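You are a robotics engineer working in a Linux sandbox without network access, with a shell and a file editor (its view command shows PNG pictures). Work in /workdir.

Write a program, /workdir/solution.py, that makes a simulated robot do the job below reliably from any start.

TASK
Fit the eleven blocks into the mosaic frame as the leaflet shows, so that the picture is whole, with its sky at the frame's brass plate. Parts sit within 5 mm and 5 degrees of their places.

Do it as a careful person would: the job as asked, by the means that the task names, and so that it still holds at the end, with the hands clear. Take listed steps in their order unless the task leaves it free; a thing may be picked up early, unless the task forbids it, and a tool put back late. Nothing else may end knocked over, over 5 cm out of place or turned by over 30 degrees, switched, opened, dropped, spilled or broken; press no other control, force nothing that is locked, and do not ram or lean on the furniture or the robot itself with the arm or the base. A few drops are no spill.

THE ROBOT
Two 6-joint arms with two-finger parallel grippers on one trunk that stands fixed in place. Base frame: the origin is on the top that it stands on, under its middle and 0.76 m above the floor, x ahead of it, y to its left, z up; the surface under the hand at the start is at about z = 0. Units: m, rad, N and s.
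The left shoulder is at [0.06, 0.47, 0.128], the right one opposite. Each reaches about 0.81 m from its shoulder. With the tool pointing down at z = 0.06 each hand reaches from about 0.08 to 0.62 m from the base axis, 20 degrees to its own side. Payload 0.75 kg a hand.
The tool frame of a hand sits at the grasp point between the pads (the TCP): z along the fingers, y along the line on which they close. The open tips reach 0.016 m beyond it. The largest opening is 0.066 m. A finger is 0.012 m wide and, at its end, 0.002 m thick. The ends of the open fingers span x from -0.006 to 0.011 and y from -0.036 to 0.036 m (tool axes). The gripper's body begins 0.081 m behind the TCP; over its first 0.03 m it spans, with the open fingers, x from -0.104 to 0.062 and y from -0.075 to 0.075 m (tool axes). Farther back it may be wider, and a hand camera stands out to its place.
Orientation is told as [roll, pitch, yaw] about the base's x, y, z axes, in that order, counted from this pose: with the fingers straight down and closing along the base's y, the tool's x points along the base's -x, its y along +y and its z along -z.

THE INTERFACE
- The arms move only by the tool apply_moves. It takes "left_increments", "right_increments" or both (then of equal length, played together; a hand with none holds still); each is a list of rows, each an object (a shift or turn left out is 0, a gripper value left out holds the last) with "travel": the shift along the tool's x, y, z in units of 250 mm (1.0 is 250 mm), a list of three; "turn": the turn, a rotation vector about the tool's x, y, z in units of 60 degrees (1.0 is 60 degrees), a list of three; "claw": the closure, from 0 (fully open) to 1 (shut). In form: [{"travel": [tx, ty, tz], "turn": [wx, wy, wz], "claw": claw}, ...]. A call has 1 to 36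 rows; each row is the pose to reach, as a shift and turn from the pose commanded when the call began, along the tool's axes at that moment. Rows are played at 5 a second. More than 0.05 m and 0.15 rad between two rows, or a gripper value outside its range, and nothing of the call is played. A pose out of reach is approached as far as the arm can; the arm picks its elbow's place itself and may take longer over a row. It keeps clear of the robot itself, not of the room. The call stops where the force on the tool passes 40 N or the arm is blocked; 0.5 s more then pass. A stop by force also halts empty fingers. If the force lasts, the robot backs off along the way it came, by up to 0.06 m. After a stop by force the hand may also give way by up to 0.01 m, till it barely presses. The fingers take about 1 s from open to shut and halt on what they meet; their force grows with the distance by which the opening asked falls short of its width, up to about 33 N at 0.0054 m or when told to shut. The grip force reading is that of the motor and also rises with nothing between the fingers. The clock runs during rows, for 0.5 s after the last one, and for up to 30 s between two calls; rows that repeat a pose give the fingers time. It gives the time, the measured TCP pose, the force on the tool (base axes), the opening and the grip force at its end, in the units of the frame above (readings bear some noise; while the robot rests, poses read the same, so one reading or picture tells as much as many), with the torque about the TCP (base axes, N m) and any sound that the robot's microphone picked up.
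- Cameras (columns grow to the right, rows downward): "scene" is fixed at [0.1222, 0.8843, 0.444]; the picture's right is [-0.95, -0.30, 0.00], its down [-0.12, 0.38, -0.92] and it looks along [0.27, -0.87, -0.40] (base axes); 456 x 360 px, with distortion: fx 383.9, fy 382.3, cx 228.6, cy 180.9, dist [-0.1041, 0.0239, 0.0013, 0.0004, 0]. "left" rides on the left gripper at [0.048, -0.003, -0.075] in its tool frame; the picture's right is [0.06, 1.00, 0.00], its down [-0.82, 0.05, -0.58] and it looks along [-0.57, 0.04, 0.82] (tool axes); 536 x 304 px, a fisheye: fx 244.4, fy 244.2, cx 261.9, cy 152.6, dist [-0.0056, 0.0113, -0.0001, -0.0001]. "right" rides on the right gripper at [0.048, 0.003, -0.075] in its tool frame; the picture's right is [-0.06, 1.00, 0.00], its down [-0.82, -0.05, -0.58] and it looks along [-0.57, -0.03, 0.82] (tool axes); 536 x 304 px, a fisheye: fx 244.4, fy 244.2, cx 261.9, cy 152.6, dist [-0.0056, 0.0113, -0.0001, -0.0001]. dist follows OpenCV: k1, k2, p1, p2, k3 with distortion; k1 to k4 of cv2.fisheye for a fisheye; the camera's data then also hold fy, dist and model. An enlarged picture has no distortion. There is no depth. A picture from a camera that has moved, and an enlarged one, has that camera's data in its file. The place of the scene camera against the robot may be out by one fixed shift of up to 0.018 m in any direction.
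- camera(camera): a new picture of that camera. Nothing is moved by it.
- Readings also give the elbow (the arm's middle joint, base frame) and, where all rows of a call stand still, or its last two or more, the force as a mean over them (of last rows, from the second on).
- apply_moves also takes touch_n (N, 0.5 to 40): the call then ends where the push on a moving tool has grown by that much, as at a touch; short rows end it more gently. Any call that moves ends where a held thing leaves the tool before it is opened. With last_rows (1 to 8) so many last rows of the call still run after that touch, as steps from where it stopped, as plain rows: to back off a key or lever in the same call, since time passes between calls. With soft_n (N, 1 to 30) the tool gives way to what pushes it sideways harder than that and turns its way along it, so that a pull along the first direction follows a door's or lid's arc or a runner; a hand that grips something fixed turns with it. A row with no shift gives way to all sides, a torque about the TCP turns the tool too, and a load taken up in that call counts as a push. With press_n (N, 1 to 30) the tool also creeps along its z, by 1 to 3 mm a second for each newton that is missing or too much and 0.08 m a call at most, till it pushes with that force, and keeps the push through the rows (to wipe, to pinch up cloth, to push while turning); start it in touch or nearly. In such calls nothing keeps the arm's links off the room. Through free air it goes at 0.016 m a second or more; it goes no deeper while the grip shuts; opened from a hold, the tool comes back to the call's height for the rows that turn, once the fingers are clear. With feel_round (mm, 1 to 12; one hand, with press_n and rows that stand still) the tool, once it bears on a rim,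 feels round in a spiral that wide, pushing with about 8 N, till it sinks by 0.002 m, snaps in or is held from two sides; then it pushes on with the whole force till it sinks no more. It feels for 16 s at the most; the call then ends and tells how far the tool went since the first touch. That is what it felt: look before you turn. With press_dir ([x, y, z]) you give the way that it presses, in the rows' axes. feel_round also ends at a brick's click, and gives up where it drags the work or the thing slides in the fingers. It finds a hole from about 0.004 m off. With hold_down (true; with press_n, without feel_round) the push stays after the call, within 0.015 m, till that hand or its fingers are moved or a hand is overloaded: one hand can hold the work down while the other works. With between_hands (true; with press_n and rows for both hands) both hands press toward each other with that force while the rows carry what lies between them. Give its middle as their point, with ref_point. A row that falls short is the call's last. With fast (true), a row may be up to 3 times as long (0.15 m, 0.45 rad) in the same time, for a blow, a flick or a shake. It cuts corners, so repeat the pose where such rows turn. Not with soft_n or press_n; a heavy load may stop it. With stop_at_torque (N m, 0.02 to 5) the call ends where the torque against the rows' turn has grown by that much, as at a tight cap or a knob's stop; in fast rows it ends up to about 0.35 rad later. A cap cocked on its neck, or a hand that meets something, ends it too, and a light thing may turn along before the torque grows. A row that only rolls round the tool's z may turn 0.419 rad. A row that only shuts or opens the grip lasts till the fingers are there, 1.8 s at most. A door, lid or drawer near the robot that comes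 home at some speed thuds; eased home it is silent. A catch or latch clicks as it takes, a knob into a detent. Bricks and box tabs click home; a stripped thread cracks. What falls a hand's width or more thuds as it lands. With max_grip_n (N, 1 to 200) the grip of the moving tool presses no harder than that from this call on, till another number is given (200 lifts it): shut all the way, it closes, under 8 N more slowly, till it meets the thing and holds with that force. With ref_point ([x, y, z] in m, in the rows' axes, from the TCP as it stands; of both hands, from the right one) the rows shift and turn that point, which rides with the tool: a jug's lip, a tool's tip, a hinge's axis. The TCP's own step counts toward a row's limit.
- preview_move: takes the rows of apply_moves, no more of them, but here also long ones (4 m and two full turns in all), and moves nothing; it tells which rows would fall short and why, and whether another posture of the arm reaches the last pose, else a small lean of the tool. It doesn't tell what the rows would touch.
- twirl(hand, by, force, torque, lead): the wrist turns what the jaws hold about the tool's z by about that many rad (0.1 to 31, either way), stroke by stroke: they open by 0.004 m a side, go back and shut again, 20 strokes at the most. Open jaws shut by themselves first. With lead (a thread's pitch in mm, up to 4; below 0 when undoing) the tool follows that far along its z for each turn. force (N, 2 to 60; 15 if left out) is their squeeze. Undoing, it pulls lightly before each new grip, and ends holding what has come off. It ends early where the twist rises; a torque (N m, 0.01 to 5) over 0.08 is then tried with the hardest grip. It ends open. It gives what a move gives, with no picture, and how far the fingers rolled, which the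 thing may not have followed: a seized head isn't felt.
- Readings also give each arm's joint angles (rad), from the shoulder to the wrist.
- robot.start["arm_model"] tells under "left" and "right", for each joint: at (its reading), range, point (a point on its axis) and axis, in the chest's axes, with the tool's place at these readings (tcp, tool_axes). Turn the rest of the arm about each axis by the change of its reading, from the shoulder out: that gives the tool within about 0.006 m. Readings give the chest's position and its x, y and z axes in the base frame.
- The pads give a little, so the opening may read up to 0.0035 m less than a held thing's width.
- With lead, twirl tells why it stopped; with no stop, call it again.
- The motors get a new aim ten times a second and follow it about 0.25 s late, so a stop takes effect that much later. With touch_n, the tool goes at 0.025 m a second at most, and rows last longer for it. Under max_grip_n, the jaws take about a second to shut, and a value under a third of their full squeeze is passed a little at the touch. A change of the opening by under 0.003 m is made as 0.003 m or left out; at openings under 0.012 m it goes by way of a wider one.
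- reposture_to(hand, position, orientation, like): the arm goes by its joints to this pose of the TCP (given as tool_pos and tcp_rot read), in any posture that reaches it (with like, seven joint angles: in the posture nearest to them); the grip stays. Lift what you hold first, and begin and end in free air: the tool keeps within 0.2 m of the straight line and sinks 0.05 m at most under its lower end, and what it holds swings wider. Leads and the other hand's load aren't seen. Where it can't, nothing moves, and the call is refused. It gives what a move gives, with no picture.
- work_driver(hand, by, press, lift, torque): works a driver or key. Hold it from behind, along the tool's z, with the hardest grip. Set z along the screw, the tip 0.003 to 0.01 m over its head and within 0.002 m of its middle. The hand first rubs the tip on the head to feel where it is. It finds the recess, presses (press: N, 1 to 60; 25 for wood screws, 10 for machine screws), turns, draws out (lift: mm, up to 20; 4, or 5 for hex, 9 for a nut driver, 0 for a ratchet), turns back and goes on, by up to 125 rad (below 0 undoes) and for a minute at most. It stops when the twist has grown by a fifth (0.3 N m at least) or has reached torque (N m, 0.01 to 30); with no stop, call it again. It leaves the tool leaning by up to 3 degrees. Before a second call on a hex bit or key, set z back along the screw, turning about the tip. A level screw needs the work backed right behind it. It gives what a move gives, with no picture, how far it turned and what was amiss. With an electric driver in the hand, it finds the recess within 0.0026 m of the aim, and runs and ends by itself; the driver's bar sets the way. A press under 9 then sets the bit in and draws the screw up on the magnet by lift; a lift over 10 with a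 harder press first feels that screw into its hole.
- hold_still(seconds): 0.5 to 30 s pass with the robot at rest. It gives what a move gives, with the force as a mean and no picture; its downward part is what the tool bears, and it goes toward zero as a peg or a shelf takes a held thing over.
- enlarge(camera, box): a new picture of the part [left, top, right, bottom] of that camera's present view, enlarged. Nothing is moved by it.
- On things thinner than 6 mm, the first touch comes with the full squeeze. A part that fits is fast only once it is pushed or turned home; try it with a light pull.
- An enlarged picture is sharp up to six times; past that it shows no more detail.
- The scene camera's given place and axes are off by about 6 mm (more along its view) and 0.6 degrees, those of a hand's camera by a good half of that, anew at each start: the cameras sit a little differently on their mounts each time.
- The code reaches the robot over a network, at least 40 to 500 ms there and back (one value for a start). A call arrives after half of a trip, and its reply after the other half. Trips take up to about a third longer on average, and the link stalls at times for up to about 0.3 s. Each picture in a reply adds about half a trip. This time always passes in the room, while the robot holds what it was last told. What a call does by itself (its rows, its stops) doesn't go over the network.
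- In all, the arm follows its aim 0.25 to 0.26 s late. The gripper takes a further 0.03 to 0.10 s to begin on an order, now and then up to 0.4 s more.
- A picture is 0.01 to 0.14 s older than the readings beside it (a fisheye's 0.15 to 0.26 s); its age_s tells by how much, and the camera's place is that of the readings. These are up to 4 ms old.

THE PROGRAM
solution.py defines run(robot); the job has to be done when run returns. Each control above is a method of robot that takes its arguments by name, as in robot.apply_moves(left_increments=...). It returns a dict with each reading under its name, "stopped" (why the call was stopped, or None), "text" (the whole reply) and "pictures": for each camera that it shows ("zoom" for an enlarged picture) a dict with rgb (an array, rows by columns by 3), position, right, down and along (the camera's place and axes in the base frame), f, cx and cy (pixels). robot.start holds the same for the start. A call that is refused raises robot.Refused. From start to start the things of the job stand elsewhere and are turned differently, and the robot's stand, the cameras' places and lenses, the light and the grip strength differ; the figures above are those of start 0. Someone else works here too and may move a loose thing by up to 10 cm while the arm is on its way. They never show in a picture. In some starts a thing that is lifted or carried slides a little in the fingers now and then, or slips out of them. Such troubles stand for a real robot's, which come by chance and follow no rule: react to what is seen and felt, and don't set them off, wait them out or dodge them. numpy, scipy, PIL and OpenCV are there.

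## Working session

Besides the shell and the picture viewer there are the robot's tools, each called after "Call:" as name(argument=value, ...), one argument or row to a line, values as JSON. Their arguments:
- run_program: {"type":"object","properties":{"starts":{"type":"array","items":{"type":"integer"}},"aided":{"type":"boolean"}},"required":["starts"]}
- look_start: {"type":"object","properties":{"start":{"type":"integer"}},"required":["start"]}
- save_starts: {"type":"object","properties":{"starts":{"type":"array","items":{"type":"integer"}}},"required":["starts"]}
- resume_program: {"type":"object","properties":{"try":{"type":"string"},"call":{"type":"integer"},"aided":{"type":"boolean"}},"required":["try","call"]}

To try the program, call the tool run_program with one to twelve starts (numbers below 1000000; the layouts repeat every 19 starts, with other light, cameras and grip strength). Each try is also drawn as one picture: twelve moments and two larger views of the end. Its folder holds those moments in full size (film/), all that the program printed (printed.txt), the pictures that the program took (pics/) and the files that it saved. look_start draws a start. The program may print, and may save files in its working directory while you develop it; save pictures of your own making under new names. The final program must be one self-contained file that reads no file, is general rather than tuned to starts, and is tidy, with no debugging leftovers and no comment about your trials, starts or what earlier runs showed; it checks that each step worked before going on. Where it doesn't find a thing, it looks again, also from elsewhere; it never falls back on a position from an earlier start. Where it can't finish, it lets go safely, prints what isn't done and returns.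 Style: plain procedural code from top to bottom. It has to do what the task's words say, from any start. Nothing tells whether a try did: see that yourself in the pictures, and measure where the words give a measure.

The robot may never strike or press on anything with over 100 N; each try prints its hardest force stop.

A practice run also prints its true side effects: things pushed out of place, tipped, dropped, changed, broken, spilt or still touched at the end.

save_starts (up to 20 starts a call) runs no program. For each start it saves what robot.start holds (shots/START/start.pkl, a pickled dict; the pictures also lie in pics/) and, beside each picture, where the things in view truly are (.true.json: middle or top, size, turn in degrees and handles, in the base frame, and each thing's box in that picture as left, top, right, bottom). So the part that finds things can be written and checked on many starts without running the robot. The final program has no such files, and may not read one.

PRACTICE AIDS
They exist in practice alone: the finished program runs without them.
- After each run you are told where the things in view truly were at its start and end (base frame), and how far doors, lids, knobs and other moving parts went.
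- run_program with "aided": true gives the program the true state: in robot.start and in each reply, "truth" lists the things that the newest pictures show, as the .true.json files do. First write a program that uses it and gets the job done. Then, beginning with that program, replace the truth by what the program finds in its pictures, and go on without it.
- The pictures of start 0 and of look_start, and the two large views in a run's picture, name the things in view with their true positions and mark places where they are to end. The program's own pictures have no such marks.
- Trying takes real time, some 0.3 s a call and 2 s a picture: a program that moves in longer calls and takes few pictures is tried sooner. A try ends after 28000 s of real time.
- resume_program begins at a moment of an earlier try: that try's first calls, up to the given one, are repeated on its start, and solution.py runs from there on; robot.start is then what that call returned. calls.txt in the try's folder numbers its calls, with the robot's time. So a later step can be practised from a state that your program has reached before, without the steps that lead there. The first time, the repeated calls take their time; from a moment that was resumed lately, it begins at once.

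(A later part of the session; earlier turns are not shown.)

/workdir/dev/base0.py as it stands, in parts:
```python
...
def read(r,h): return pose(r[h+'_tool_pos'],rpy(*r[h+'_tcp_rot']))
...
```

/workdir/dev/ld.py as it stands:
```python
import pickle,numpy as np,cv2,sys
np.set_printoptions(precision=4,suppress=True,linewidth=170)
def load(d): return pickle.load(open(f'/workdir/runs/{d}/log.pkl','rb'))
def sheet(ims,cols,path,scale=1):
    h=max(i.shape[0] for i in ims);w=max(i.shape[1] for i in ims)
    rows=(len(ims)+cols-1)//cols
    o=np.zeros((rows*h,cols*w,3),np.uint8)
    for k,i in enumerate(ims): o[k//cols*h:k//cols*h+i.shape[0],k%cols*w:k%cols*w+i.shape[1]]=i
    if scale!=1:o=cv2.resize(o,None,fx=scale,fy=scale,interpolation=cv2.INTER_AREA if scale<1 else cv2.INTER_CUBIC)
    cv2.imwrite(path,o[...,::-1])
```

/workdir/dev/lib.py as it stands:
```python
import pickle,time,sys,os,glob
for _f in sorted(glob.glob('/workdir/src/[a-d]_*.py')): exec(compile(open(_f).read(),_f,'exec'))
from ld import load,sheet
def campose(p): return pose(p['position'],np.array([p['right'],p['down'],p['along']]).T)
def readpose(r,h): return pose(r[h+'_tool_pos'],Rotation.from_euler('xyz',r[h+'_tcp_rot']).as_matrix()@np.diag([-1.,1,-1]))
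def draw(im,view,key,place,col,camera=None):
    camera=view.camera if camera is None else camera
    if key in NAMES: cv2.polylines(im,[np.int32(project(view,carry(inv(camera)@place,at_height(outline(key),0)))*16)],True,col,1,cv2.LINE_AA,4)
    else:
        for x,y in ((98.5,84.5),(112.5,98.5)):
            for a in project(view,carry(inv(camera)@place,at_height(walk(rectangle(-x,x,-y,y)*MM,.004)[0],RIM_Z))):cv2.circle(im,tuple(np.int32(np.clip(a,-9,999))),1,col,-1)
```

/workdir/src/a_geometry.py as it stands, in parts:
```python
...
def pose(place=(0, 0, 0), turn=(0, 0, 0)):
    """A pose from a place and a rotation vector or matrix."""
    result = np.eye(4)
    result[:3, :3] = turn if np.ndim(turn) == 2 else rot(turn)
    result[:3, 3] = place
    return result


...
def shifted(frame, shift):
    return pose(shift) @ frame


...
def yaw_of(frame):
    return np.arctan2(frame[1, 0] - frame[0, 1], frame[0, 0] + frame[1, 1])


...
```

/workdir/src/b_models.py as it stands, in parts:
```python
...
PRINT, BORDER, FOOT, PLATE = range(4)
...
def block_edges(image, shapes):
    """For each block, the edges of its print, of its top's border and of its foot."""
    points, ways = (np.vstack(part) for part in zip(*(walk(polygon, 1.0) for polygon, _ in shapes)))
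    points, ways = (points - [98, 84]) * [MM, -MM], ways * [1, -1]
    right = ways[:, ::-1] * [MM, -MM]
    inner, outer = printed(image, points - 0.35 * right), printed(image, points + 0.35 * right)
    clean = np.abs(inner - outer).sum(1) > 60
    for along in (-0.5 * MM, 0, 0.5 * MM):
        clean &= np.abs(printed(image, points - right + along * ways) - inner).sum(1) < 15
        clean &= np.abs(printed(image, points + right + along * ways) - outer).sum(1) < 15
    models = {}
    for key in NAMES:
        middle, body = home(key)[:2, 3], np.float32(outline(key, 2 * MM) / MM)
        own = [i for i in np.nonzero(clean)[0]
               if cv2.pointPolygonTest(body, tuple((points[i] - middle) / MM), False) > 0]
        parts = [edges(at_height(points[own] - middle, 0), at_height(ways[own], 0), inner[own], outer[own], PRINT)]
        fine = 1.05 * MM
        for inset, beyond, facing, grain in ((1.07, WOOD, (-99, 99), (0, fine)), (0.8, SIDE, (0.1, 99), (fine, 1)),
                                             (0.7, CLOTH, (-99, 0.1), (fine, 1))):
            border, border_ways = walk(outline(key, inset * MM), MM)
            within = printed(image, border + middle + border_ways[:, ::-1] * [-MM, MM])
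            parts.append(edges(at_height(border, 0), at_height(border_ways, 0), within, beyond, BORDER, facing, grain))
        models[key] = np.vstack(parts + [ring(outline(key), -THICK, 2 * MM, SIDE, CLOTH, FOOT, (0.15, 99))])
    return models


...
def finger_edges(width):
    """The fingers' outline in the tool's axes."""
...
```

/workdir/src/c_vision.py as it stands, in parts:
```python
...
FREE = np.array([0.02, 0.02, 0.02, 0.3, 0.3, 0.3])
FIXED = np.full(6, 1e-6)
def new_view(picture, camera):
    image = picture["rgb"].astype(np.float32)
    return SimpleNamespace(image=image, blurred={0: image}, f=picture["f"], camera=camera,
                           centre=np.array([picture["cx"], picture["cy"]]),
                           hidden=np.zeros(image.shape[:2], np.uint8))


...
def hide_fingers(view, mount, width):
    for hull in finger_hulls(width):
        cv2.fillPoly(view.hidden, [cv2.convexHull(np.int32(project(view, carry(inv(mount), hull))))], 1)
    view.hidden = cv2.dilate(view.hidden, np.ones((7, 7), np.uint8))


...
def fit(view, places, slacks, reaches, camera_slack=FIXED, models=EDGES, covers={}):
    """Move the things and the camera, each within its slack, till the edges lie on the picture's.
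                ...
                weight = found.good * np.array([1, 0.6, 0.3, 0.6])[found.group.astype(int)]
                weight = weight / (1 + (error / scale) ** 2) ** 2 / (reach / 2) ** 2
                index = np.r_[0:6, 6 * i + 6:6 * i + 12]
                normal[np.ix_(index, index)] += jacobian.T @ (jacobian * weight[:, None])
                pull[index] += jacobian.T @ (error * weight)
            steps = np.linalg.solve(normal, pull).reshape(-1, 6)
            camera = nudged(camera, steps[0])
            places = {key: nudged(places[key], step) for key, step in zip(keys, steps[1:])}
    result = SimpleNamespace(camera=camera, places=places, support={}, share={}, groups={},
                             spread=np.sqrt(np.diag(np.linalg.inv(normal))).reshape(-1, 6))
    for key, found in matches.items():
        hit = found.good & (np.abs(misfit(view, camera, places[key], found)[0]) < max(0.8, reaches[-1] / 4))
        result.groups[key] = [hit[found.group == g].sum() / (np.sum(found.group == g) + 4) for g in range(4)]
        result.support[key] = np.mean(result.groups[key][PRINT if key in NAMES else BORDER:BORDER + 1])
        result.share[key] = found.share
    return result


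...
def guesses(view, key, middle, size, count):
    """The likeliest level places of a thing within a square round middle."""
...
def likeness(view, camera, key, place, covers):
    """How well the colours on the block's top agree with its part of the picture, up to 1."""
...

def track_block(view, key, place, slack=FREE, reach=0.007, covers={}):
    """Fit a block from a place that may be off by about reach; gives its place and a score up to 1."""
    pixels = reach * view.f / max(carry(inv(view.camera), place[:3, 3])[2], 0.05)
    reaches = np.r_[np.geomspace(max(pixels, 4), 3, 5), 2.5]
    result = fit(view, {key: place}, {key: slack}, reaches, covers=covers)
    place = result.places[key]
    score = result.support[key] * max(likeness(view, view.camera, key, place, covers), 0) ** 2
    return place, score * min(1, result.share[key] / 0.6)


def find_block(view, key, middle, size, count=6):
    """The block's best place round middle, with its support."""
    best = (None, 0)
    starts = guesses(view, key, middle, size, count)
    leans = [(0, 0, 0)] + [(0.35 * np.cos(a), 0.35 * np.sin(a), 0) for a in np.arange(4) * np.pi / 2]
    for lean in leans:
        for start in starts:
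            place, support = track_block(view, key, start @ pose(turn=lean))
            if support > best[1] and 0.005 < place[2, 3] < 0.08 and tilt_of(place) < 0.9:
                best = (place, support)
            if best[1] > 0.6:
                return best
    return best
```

View /workdir/v/a.png

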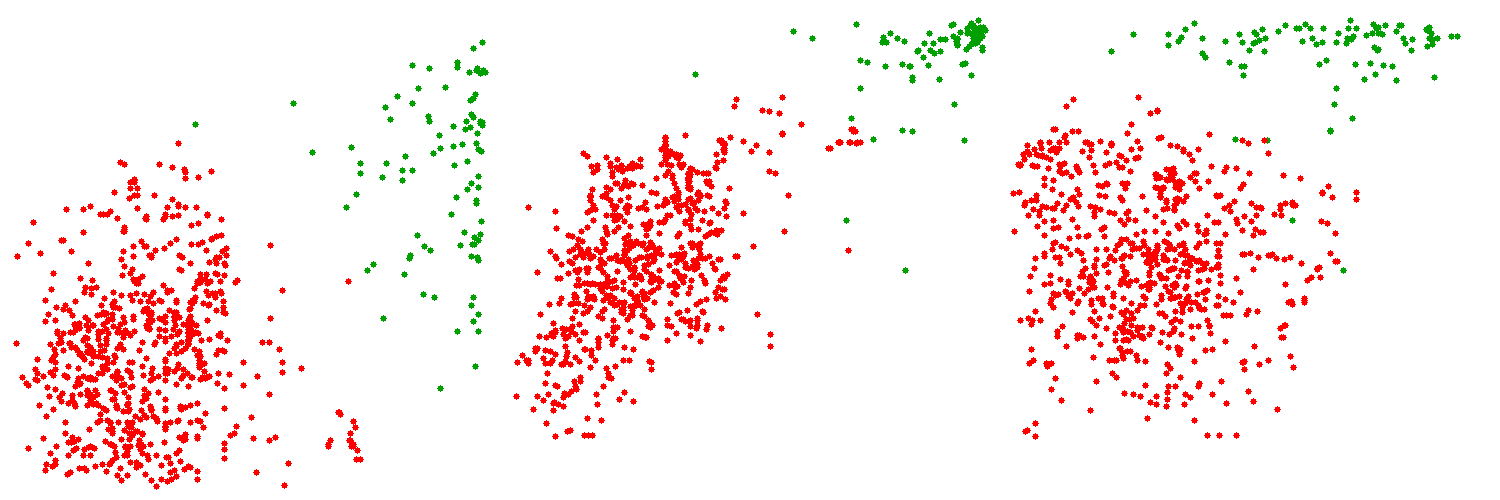

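```bash
cd /workdir/src; python3 - <<'E'
s=open('c_vision.py').read()
s=s.replace('''    score = result.support[key] * max(likeness(view, view.camera, key, place, covers), 0) ** 2
    return place, score * min(1, result.share[key] / 0.6)
''','''    return place, block_score(view, result, key, covers)
''')
s=s.replace('''def track_block(''','''def block_score(view, result, key, covers):
    """How sure a fitted block is, up to 1; other things reach about 0.55."""
    support = result.support[key]
    alike = likeness(view, result.camera, key, result.places[key], covers)
    return (0.45 * support[PRINT] + 0.25 * support[BORDER] + 0.3 * alike) * min(1, 0.5 + result.share[key])


def track_block(''')
s=s.replace("support={}, share={}, groups={},","support={}, share={},")
s=s.replace('''        result.groups[key] = [hit[found.group == g].sum() / (np.sum(found.group == g) + 4) for g in range(4)]
        result.support[key] = np.mean(result.groups[key][PRINT if key in NAMES else BORDER:BORDER + 1])
''','''        result.support[key] = [hit[found.group == g].sum() / (np.sum(found.group == g) + 4) for g in range(4)]
''')
s=s.replace("if best[1] > 0.6:","if best[1] > 0.75:")
s+='''def find_frame(view, middle, size):
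    """The frame's place with its brass plate to the north, or None."""
    results = [fit(view, {"frame": shifted(start, [0, 0, lift - middle[2]])}, {"frame": FREE * [1, 1, 1, 0.3, 0.3, 1]},
                   [24, 16, 12, 8, 6, 4, 3, 2.5])
               for start in guesses(view, "frame", middle, size, 4) for lift in (0, -0.015, 0.015)]
    place = max(results, key=lambda r: r.support["frame"][BORDER] * r.share["frame"]).places["frame"]
    either = [fit(view, {"frame": place @ pose(turn=[0, 0, yaw])}, {"frame": FREE}, [3, 2.5]) for yaw in (0, np.pi)]
    wrong, right = sorted(either, key=lambda r: r.support["frame"][PLATE])
    support = right.support["frame"]
    if support[BORDER] > 0.6 and right.share["frame"] > 0.5 and support[PLATE] > wrong.support["frame"][PLATE] + 0.1:
        return right.places["frame"]
    return None


def find_mount(view, mount, width):
    """The camera's true place on the hand, from where it sees the fingers, or None."""
    view = SimpleNamespace(**dict(vars(view), camera=mount, hidden=0 * view.hidden))
    result = fit(view, {"fingers": np.eye(4)}, {"fingers": FIXED}, [30, 24, 16, 10, 6, 4, 3, 3],
                 np.array([0.003] * 3 + [0.004] * 3), {"fingers": finger_edges(width)})
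    return result.camera if result.support["fingers"][BORDER] > 0.8 else None


'''
open('c_vision.py','w').write(s)
s=open('b_models.py').read().replace("fine = 1.05 * MM","fine = 0.9 * MM");open('b_models.py','w').write(s)
E
cd ../dev; cat > t4.py <<'E'
from lib import *
ims=[]
for d in sys.argv[1:]:
    L=load(d);S=L[0]['r'];c=[t for t in S['truth'] if t['name']=='mosaic frame'][0]['centre'];n={'left':0,'right':0}
    for e in L:
        if e.get('name')!='frame':continue
        h=e['hand'];n[h]+=1
        if n[h]>2:continue
        p=e['r']['pictures']['zoom'];v=new_view(p,campose(p));mount=inv(readpose(S,h))@campose(S['pictures'][h]);t0=time.time()
        m2=find_mount(v,mount,.0661);hide_fingers(v,mount if m2 is None else m2,.0661)
        F=find_frame(v,np.array([.33,-.03,.025]),.3);im=p['rgb'].copy();im[v.hidden>0]//=2
        if F is not None:
            draw(im,v,'frame',F,(0,255,0));r=fit(v,{'frame':F},{'frame':FREE},[2.5])
        print(d,h,None if m2 is None else (gap(mount,m2)*1000).round(1),None if F is None else (((F[:3,3]-[c[0],c[1],0])*1000).round(0),np.degrees(yaw_of(F)).round(1),np.round(r.support['frame'],2)),round(time.time()-t0,1));ims.append(im)
E
export OMP_NUM_THREADS=1; (python3 t4.py 008_start{1,3,6,8} 005_start0 > /tmp/o1 2>&1 &  python3 t4.py 008_start{12,14} 005_start{4,10,11} >/tmp/o2 2>&1; wait); cat /tmp/o1 /tmp/o2 | sed 's/array//g; s/np.float64//'
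```

```text
008_start1 right [-2.9  1.5 -1.4 -0.4 -1.2  1.8] (([7., 1., 1.]), (-87.9), ([0.  , 0.89, 0.98, 0.95])) 1.0
008_start1 right [-2.9  1.4 -1.4 -0.3 -1.1  1.6] None 1.0
008_start1 left None (([ 5., -6.,  0.]), (-92.5), ([0.  , 0.78, 0.88, 0.57])) 1.1
008_start1 left [ 6.7  1.5 -2.2 -0.1  0.8 -1.1] None 1.0
008_start3 right [-2.1 -3.4 -0.6 -1.7 -0.4  5.2] (([  7., -23.,  -9.]), (-93.4), ([0.  , 0.8 , 0.98, 0.68])) 1.0
008_start3 right [-2.1 -3.4 -0.6 -1.7 -0.3  5. ] None 0.9
008_start3 left [-0.8  1.   2.8 -1.2  0.2 -0.3] (([ -8., -15.,   7.]), (-92.1), ([0.  , 0.93, 0.88, 0.75])) 1.0
008_start3 left [-0.8  1.   2.8 -1.   0.2 -0.3] (([ -9., -13.,   6.]), (-91.8), ([0.  , 0.98, 0.97, 0.36])) 0.9
008_start6 right None (([18., -8.,  1.]), (-90.3), ([0.  , 0.77, 0.77, 0.55])) 1.0
008_start6 right None (([13., -2., -0.]), (-90.2), ([0.  , 0.97, 0.85, 0.82])) 1.0
008_start6 left [ 2.4  1.7  1.6 -1.8  1.3  1.2] (([ -2., -12.,   2.]), (-89.0), ([0.  , 0.75, 0.96, 0.33])) 0.9
008_start6 left [ 2.4  1.7  1.6 -1.6  1.2  1.3] (([-7., -8.,  5.]), (-89.4), ([0.  , 0.82, 0.97, 0.19])) 0.9
008_start8 right [-0.3 -0.4  0.2  0.9  0.1 -0.3] (([-2., 12.,  6.]), (-91.6), ([0.  , 0.95, 0.96, 0.94])) 1.0
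008_start8 right [-0.3 -0.4  0.3  0.8 -0.  -0.4] None 0.9
008_start8 left [-0.  -2.6 -1.1 -0.7  0.1  0.4] (([-4., -3., -0.]), (-90.3), ([0.  , 0.79, 0.94, 0.63])) 1.0
008_start8 left [-0.  -2.7 -1.  -0.5 -0.2  0.1] (([-2., -7., -1.]), (-89.4), ([0.  , 0.9 , 0.97, 0.21])) 0.9
005_start0 left [ 0.8 -1.1  1.4 -4.5  0.2  6.7] (([-3., 18.,  3.]), (-91.1), ([0.  , 0.99, 0.97, 0.96])) 1.0
005_start0 left [ 0.8 -1.2  1.4 -4.5  0.1  6.3] (([ 2., 18., -2.]), (-90.4), ([0.  , 0.99, 0.94, 0.34])) 0.9
005_start0 right [-3.5 -2.1  3.  -0.8 -0.1  3.2] (([-4.,  5.,  6.]), (-93.0), ([0.  , 0.98, 0.88, 0.96])) 1.0
005_start0 right [-3.5 -2.1  2.9 -1.   0.2  3.7] None 0.9
008_start12 right None (([-19.,  -1.,   2.]), (-93.1), ([0.  , 0.82, 0.91, 0.68])) 1.0
008_start12 right None None 0.9
008_start12 left [-3.5  1.4  1.3 -0.2 -0.9 -2. ] (([-4.,  1., -1.]), (-87.4), ([0.  , 0.75, 0.24, 0.31])) 0.9
008_start12 left [-3.5  1.4  1.5  0.6 -0.8 -1.4] None 0.9
008_start14 right None (([ 0., -4., -7.]), (-91.5), ([0.  , 0.75, 0.66, 0.58])) 1.0
008_start14 right [ 2.9 -1.4 -6.9 -1.8  0.2  3.4] None 0.9
008_start14 left None (([-24.,   1.,   1.]), (-92.6), ([0.  , 0.81, 0.94, 0.6 ])) 0.9
008_start14 left None (([-21.,   3.,   3.]), (-92.2), ([0.  , 0.83, 0.96, 0.24])) 0.9
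005_start4 left [ 0.3 -0.2  0.9  0.3 -0.6 -1.7] (([ -1., -11.,   2.]), (-90.9), ([0.  , 0.99, 0.98, 0.93])) 0.9
005_start4 left [ 0.3 -0.2  0.9  0.6 -0.7 -2.1] None 0.9
005_start4 right [ 0.3  1.9 -1.3  0.4  0.  -1.9] (([  1., -16.,  -9.]), (-92.3), ([0.  , 0.99, 0.99, 0.94])) 1.0
005_start4 right [ 0.3  1.9 -1.4  0.5 -0.  -2.1] None 0.9
005_start10 left [ 3.  -2.3 -2.3  1.2  0.5 -2.7] None 0.9
005_start10 left [ 2.9 -2.3 -2.2  1.5  0.5 -2.6] None 0.8
005_start10 right [ 0.4 -0.9 -1.2 -2.2 -0.2  4.7] (([ 2., 13.,  2.]), (-91.0), ([0.  , 0.99, 0.94, 0.93])) 1.0
005_start10 right [ 0.4 -0.9 -1.2 -2.2 -0.1  4.8] None 0.9
005_start11 left [-0.2  1.8 -5.  -3.1 -1.2  3.5] (([ 4., -0., -5.]), (-86.8), ([0.  , 0.99, 0.98, 0.96])) 1.0
005_start11 left [-0.2  1.7 -5.  -3.3 -1.3  3.4] None 0.8
005_start11 right None (([ 4., 10.,  5.]), (-90.1), ([0.  , 0.97, 0.99, 0.96])) 1.0
005_start11 right [-1.9  1.1  5.2 -0.2 -0.2  1.6] None 0.9
```

```bash
cd /workdir; ls -la . src dev runs; cat src/a_geometry.py
```

```text
.:
total 44
drwxr-xr-x  9 agent agent 4096 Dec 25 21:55 .
drwxr-xr-x 22 root  root  4096 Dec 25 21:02 ..
drwxr-xr-x  2 agent agent 4096 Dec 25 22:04 dev
drwxr-xr-x  2 agent agent 4096 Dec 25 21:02 pics
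drwxr-xr-x 21 agent agent 4096 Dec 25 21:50 runs
drwxr-xr-x 21 agent agent 4096 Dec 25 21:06 shots
-rw-r--r--  1 agent agent 3507 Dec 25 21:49 solution.py
drwxr-xr-x  2 agent agent 4096 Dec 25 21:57 src
drwxr-xr-x  3 agent agent 4096 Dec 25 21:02 start0
drwxr-xr-x  2 agent agent 4096 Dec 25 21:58 v

dev:
total 57864
drwxr-xr-x 2 agent agent     4096 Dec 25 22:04 .
drwxr-xr-x 9 agent agent     4096 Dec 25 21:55 ..
-rw-r--r-- 1 agent agent   252269 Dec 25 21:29 an2.pkl
-rw-r--r-- 1 agent agent     2239 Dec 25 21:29 an2.py
-rw-r--r-- 1 agent agent      899 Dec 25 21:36 an3.py
-rw-r--r-- 1 agent agent     1685 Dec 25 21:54 an4.py
-rw-r--r-- 1 agent agent    10279 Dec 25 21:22 ba.pkl
-rw-r--r-- 1 agent agent     9116 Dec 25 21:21 ba.py
-rw-r--r-- 1 agent agent     2864 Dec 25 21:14 base0.py
-rw-r--r-- 1 agent agent 37954965 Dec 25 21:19 boot1.pkl
-rw-r--r-- 1 agent agent     3655 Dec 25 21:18 boot1.py
-rw-r--r-- 1 agent agent      744 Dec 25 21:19 boot2.py
-rw-r--r-- 1 agent agent     1375 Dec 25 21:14 collect1.py
-rw-r--r-- 1 agent agent     1221 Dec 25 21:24 collect2.py
-rw-r--r-- 1 agent agent     1264 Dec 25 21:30 collect3.py
-rw-r--r-- 1 agent agent     1660 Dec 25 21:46 collect4.py
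-rw-r--r-- 1 agent agent      643 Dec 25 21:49 collect5.py
-rw-r--r-- 1 agent agent 20702468 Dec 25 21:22 fing.pkl
-rw-r--r-- 1 agent agent     1510 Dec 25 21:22 fing.py
-rw-r--r-- 1 agent agent     2263 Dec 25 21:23 fing2.py
-rw-r--r-- 1 agent agent     3507 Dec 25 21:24 fr.py
-rw-r--r-- 1 agent agent    57329 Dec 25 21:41 kin1.pkl
-rw-r--r-- 1 agent agent     1891 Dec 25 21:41 kin1.py
-rw-r--r-- 1 agent agent     1460 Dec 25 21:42 lay.py
-rw-r--r-- 1 agent agent      590 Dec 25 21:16 ld.py
-rw-r--r-- 1 agent agent      840 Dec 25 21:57 lib.py
-rw-r--r-- 1 agent agent     1628 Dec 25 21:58 t1.py
-rw-r--r-- 1 agent agent     1186 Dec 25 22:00 t2.py
-rw-r--r-- 1 agent agent    74873 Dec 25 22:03 t2_1.pkl
-rw-r--r-- 1 agent agent    75756 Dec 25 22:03 t2_8.pkl
-rw-r--r-- 1 agent agent     1072 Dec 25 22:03 t3.py
-rw-r--r-- 1 agent agent      935 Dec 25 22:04 t4.py

runs:
total 84
drwxr-xr-x 21 agent agent 4096 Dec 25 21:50 .
drwxr-xr-x  9 agent agent 4096 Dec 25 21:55 ..
drwxr-xr-x  3 agent agent 4096 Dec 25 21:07 002_start8
drwxr-xr-x  4 agent agent 4096 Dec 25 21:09 003_start0
drwxr-xr-x  4 agent agent 4096 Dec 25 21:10 004_start7
drwxr-xr-x  4 agent agent 4096 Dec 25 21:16 005_start0
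drwxr-xr-x  4 agent agent 4096 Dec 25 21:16 005_start10
drwxr-xr-x  4 agent agent 4096 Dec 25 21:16 005_start11
drwxr-xr-x  4 agent agent 4096 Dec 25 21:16 005_start4
drwxr-xr-x  4 agent agent 4096 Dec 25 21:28 006_start0
drwxr-xr-x  4 agent agent 4096 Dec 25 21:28 006_start11
drwxr-xr-x  4 agent agent 4096 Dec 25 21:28 006_start4
drwxr-xr-x  4 agent agent 4096 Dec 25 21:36 007_start14
drwxr-xr-x  4 agent agent 4096 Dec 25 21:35 007_start2
drwxr-xr-x  4 agent agent 4096 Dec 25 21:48 008_start1
drwxr-xr-x  4 agent agent 4096 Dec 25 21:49 008_start12
drwxr-xr-x  4 agent agent 4096 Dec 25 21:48 008_start14
drwxr-xr-x  4 agent agent 4096 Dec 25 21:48 008_start3
drwxr-xr-x  4 agent agent 4096 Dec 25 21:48 008_start6
drwxr-xr-x  4 agent agent 4096 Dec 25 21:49 008_start8
drwxr-xr-x  4 agent agent 4096 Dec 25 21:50 009_start0

src:
total 44
drwxr-xr-x 2 agent agent  4096 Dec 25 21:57 .
drwxr-xr-x 9 agent agent  4096 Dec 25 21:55 ..
-rw-r--r-- 1 agent agent  4119 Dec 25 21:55 a_geometry.py
-rw-r--r-- 1 agent agent  8769 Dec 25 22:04 b_models.py
-rw-r--r-- 1 agent agent 14786 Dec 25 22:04 c_vision.py
"""Fit the eleven blocks of the mosaic into its frame.

Poses are 4 x 4 matrices in metres. The room's axes lie on the table under the
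frame's middle, x away from the robot and z up. The mosaic's axes have the same
origin, x to the picture's right (east) and y toward its sky (north). A block's
axes are the mosaic's, moved to the middle of the block's top face.
"""
from types import SimpleNamespace

import cv2
import numpy as np
from scipy.spatial.transform import Rotation

# ---------------------------------------------------------------- the mosaic

TILING = np.array([list(row) for row in (
    "SShmckk",
    "SShmcck",
    "TNNmPPk",
    "TTNZPPB",
    "TNNZZPB",
    "LLLLZBB")])
# In the order of the leaflet's steps.
NAMES = {"S": "square", "h": "short", "m": "middling", "c": "corner", "T": "tee", "k": "hook",
         "N": "notched", "P": "thick", "Z": "zigzag", "L": "long", "B": "boot"}
MM = 0.001
CELL = 28 * MM
INSET = 0.5 * MM
THICK = 20 * MM
BOARD_Z = 9 * MM
FLOOR_Z = 20 * MM
RIM_Z = 29 * MM
SEAT_Z = FLOOR_Z + THICK


def rot(vector):
    return cv2.Rodrigues(np.asarray(vector, float))[0]


def rotvec(matrix):
    return Rotation.from_matrix(matrix[:3, :3]).as_rotvec()


def pose(place=(0, 0, 0), turn=(0, 0, 0)):
    """A pose from a place and a rotation vector or matrix."""
    result = np.eye(4)
    result[:3, :3] = turn if np.ndim(turn) == 2 else rot(turn)
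    result[:3, 3] = place
    return result


def inv(frame):
    return pose(-frame[:3, :3].T @ frame[:3, 3], frame[:3, :3].T)


def carry(frame, points):
    return np.asarray(points) @ frame[:3, :3].T + frame[:3, 3]


def shifted(frame, shift):
    return pose(shift) @ frame


def nudged(frame, step):
    """The pose after a shift and a turn about its own origin, both along the outer axes."""
    return pose(frame[:3, 3] + step[:3], rot(step[3:]) @ frame[:3, :3])


def gap(start, end):
    """The step that nudges one pose onto another."""
    return np.r_[end[:3, 3] - start[:3, 3], rotvec(end[:3, :3] @ start[:3, :3].T)]


def yaw_of(frame):
    return np.arctan2(frame[1, 0] - frame[0, 1], frame[0, 0] + frame[1, 1])


def tilt_of(frame):
    return np.arccos(np.clip(frame[2, 2], -1, 1))


def at_height(points, z):
    return np.c_[points, np.full(len(points), z)]


def home(key):
    """The block's place in the mosaic's axes."""
    rows, columns = np.nonzero(TILING == key)
    return pose([((columns.min() + columns.max()) / 2 - 3) * CELL,
                 (2.5 - (rows.min() + rows.max()) / 2) * CELL, SEAT_Z])


def cells(key):
    """The middles of the block's cells in its own axes."""
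    rows, columns = np.nonzero(TILING == key)
    return np.c_[columns - 3, 2.5 - rows] * CELL - home(key)[:2, 3]


def outline(key, inset=INSET):
    """The block's corners, anticlockwise, in its own axes."""
    filled, following = np.pad(TILING == key, 1), {}
    for r, c in zip(*np.nonzero(filled)):
        for beside, start, end in (((r - 1, c), (c, r - 1), (c - 1, r - 1)), ((r + 1, c), (c - 1, r), (c, r)),
                                   ((r, c - 1), (c - 1, r - 1), (c - 1, r)), ((r, c + 1), (c, r), (c, r - 1))):
            if not filled[beside]:
                following[start] = end
    path = [min(following)]
    while following[path[-1]] != path[0]:
        path.append(following[path[-1]])
    path = (np.array(path) - [3.5, 3]) * [1, -1]
    before, after = path - np.roll(path, 1, 0), np.roll(path, -1, 0) - path
    inward = (before + after)[:, ::-1] * [-1, 1]
    return (path * CELL + inset * inward - home(key)[:2, 3])[(before * after).sum(1) == 0]


def walk(polygon, step):
    """Evenly spaced points round a polygon, and its direction at each."""
    sides = np.roll(polygon, -1, 0) - polygon
    lengths = np.linalg.norm(sides, axis=1)
    ends = np.r_[0, np.cumsum(lengths)]
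    along = np.arange(step / 2, ends[-1], step)
    side = np.searchsorted(ends, along) - 1
    ways = sides[side] / lengths[side, None]
    return polygon[side] + ways * (along - ends[side])[:, None], ways


def rectangle(x0, x1, y0, y1):
    return np.array([[x0, y0], [x1, y0], [x1, y1], [x0, y1]], float)
```

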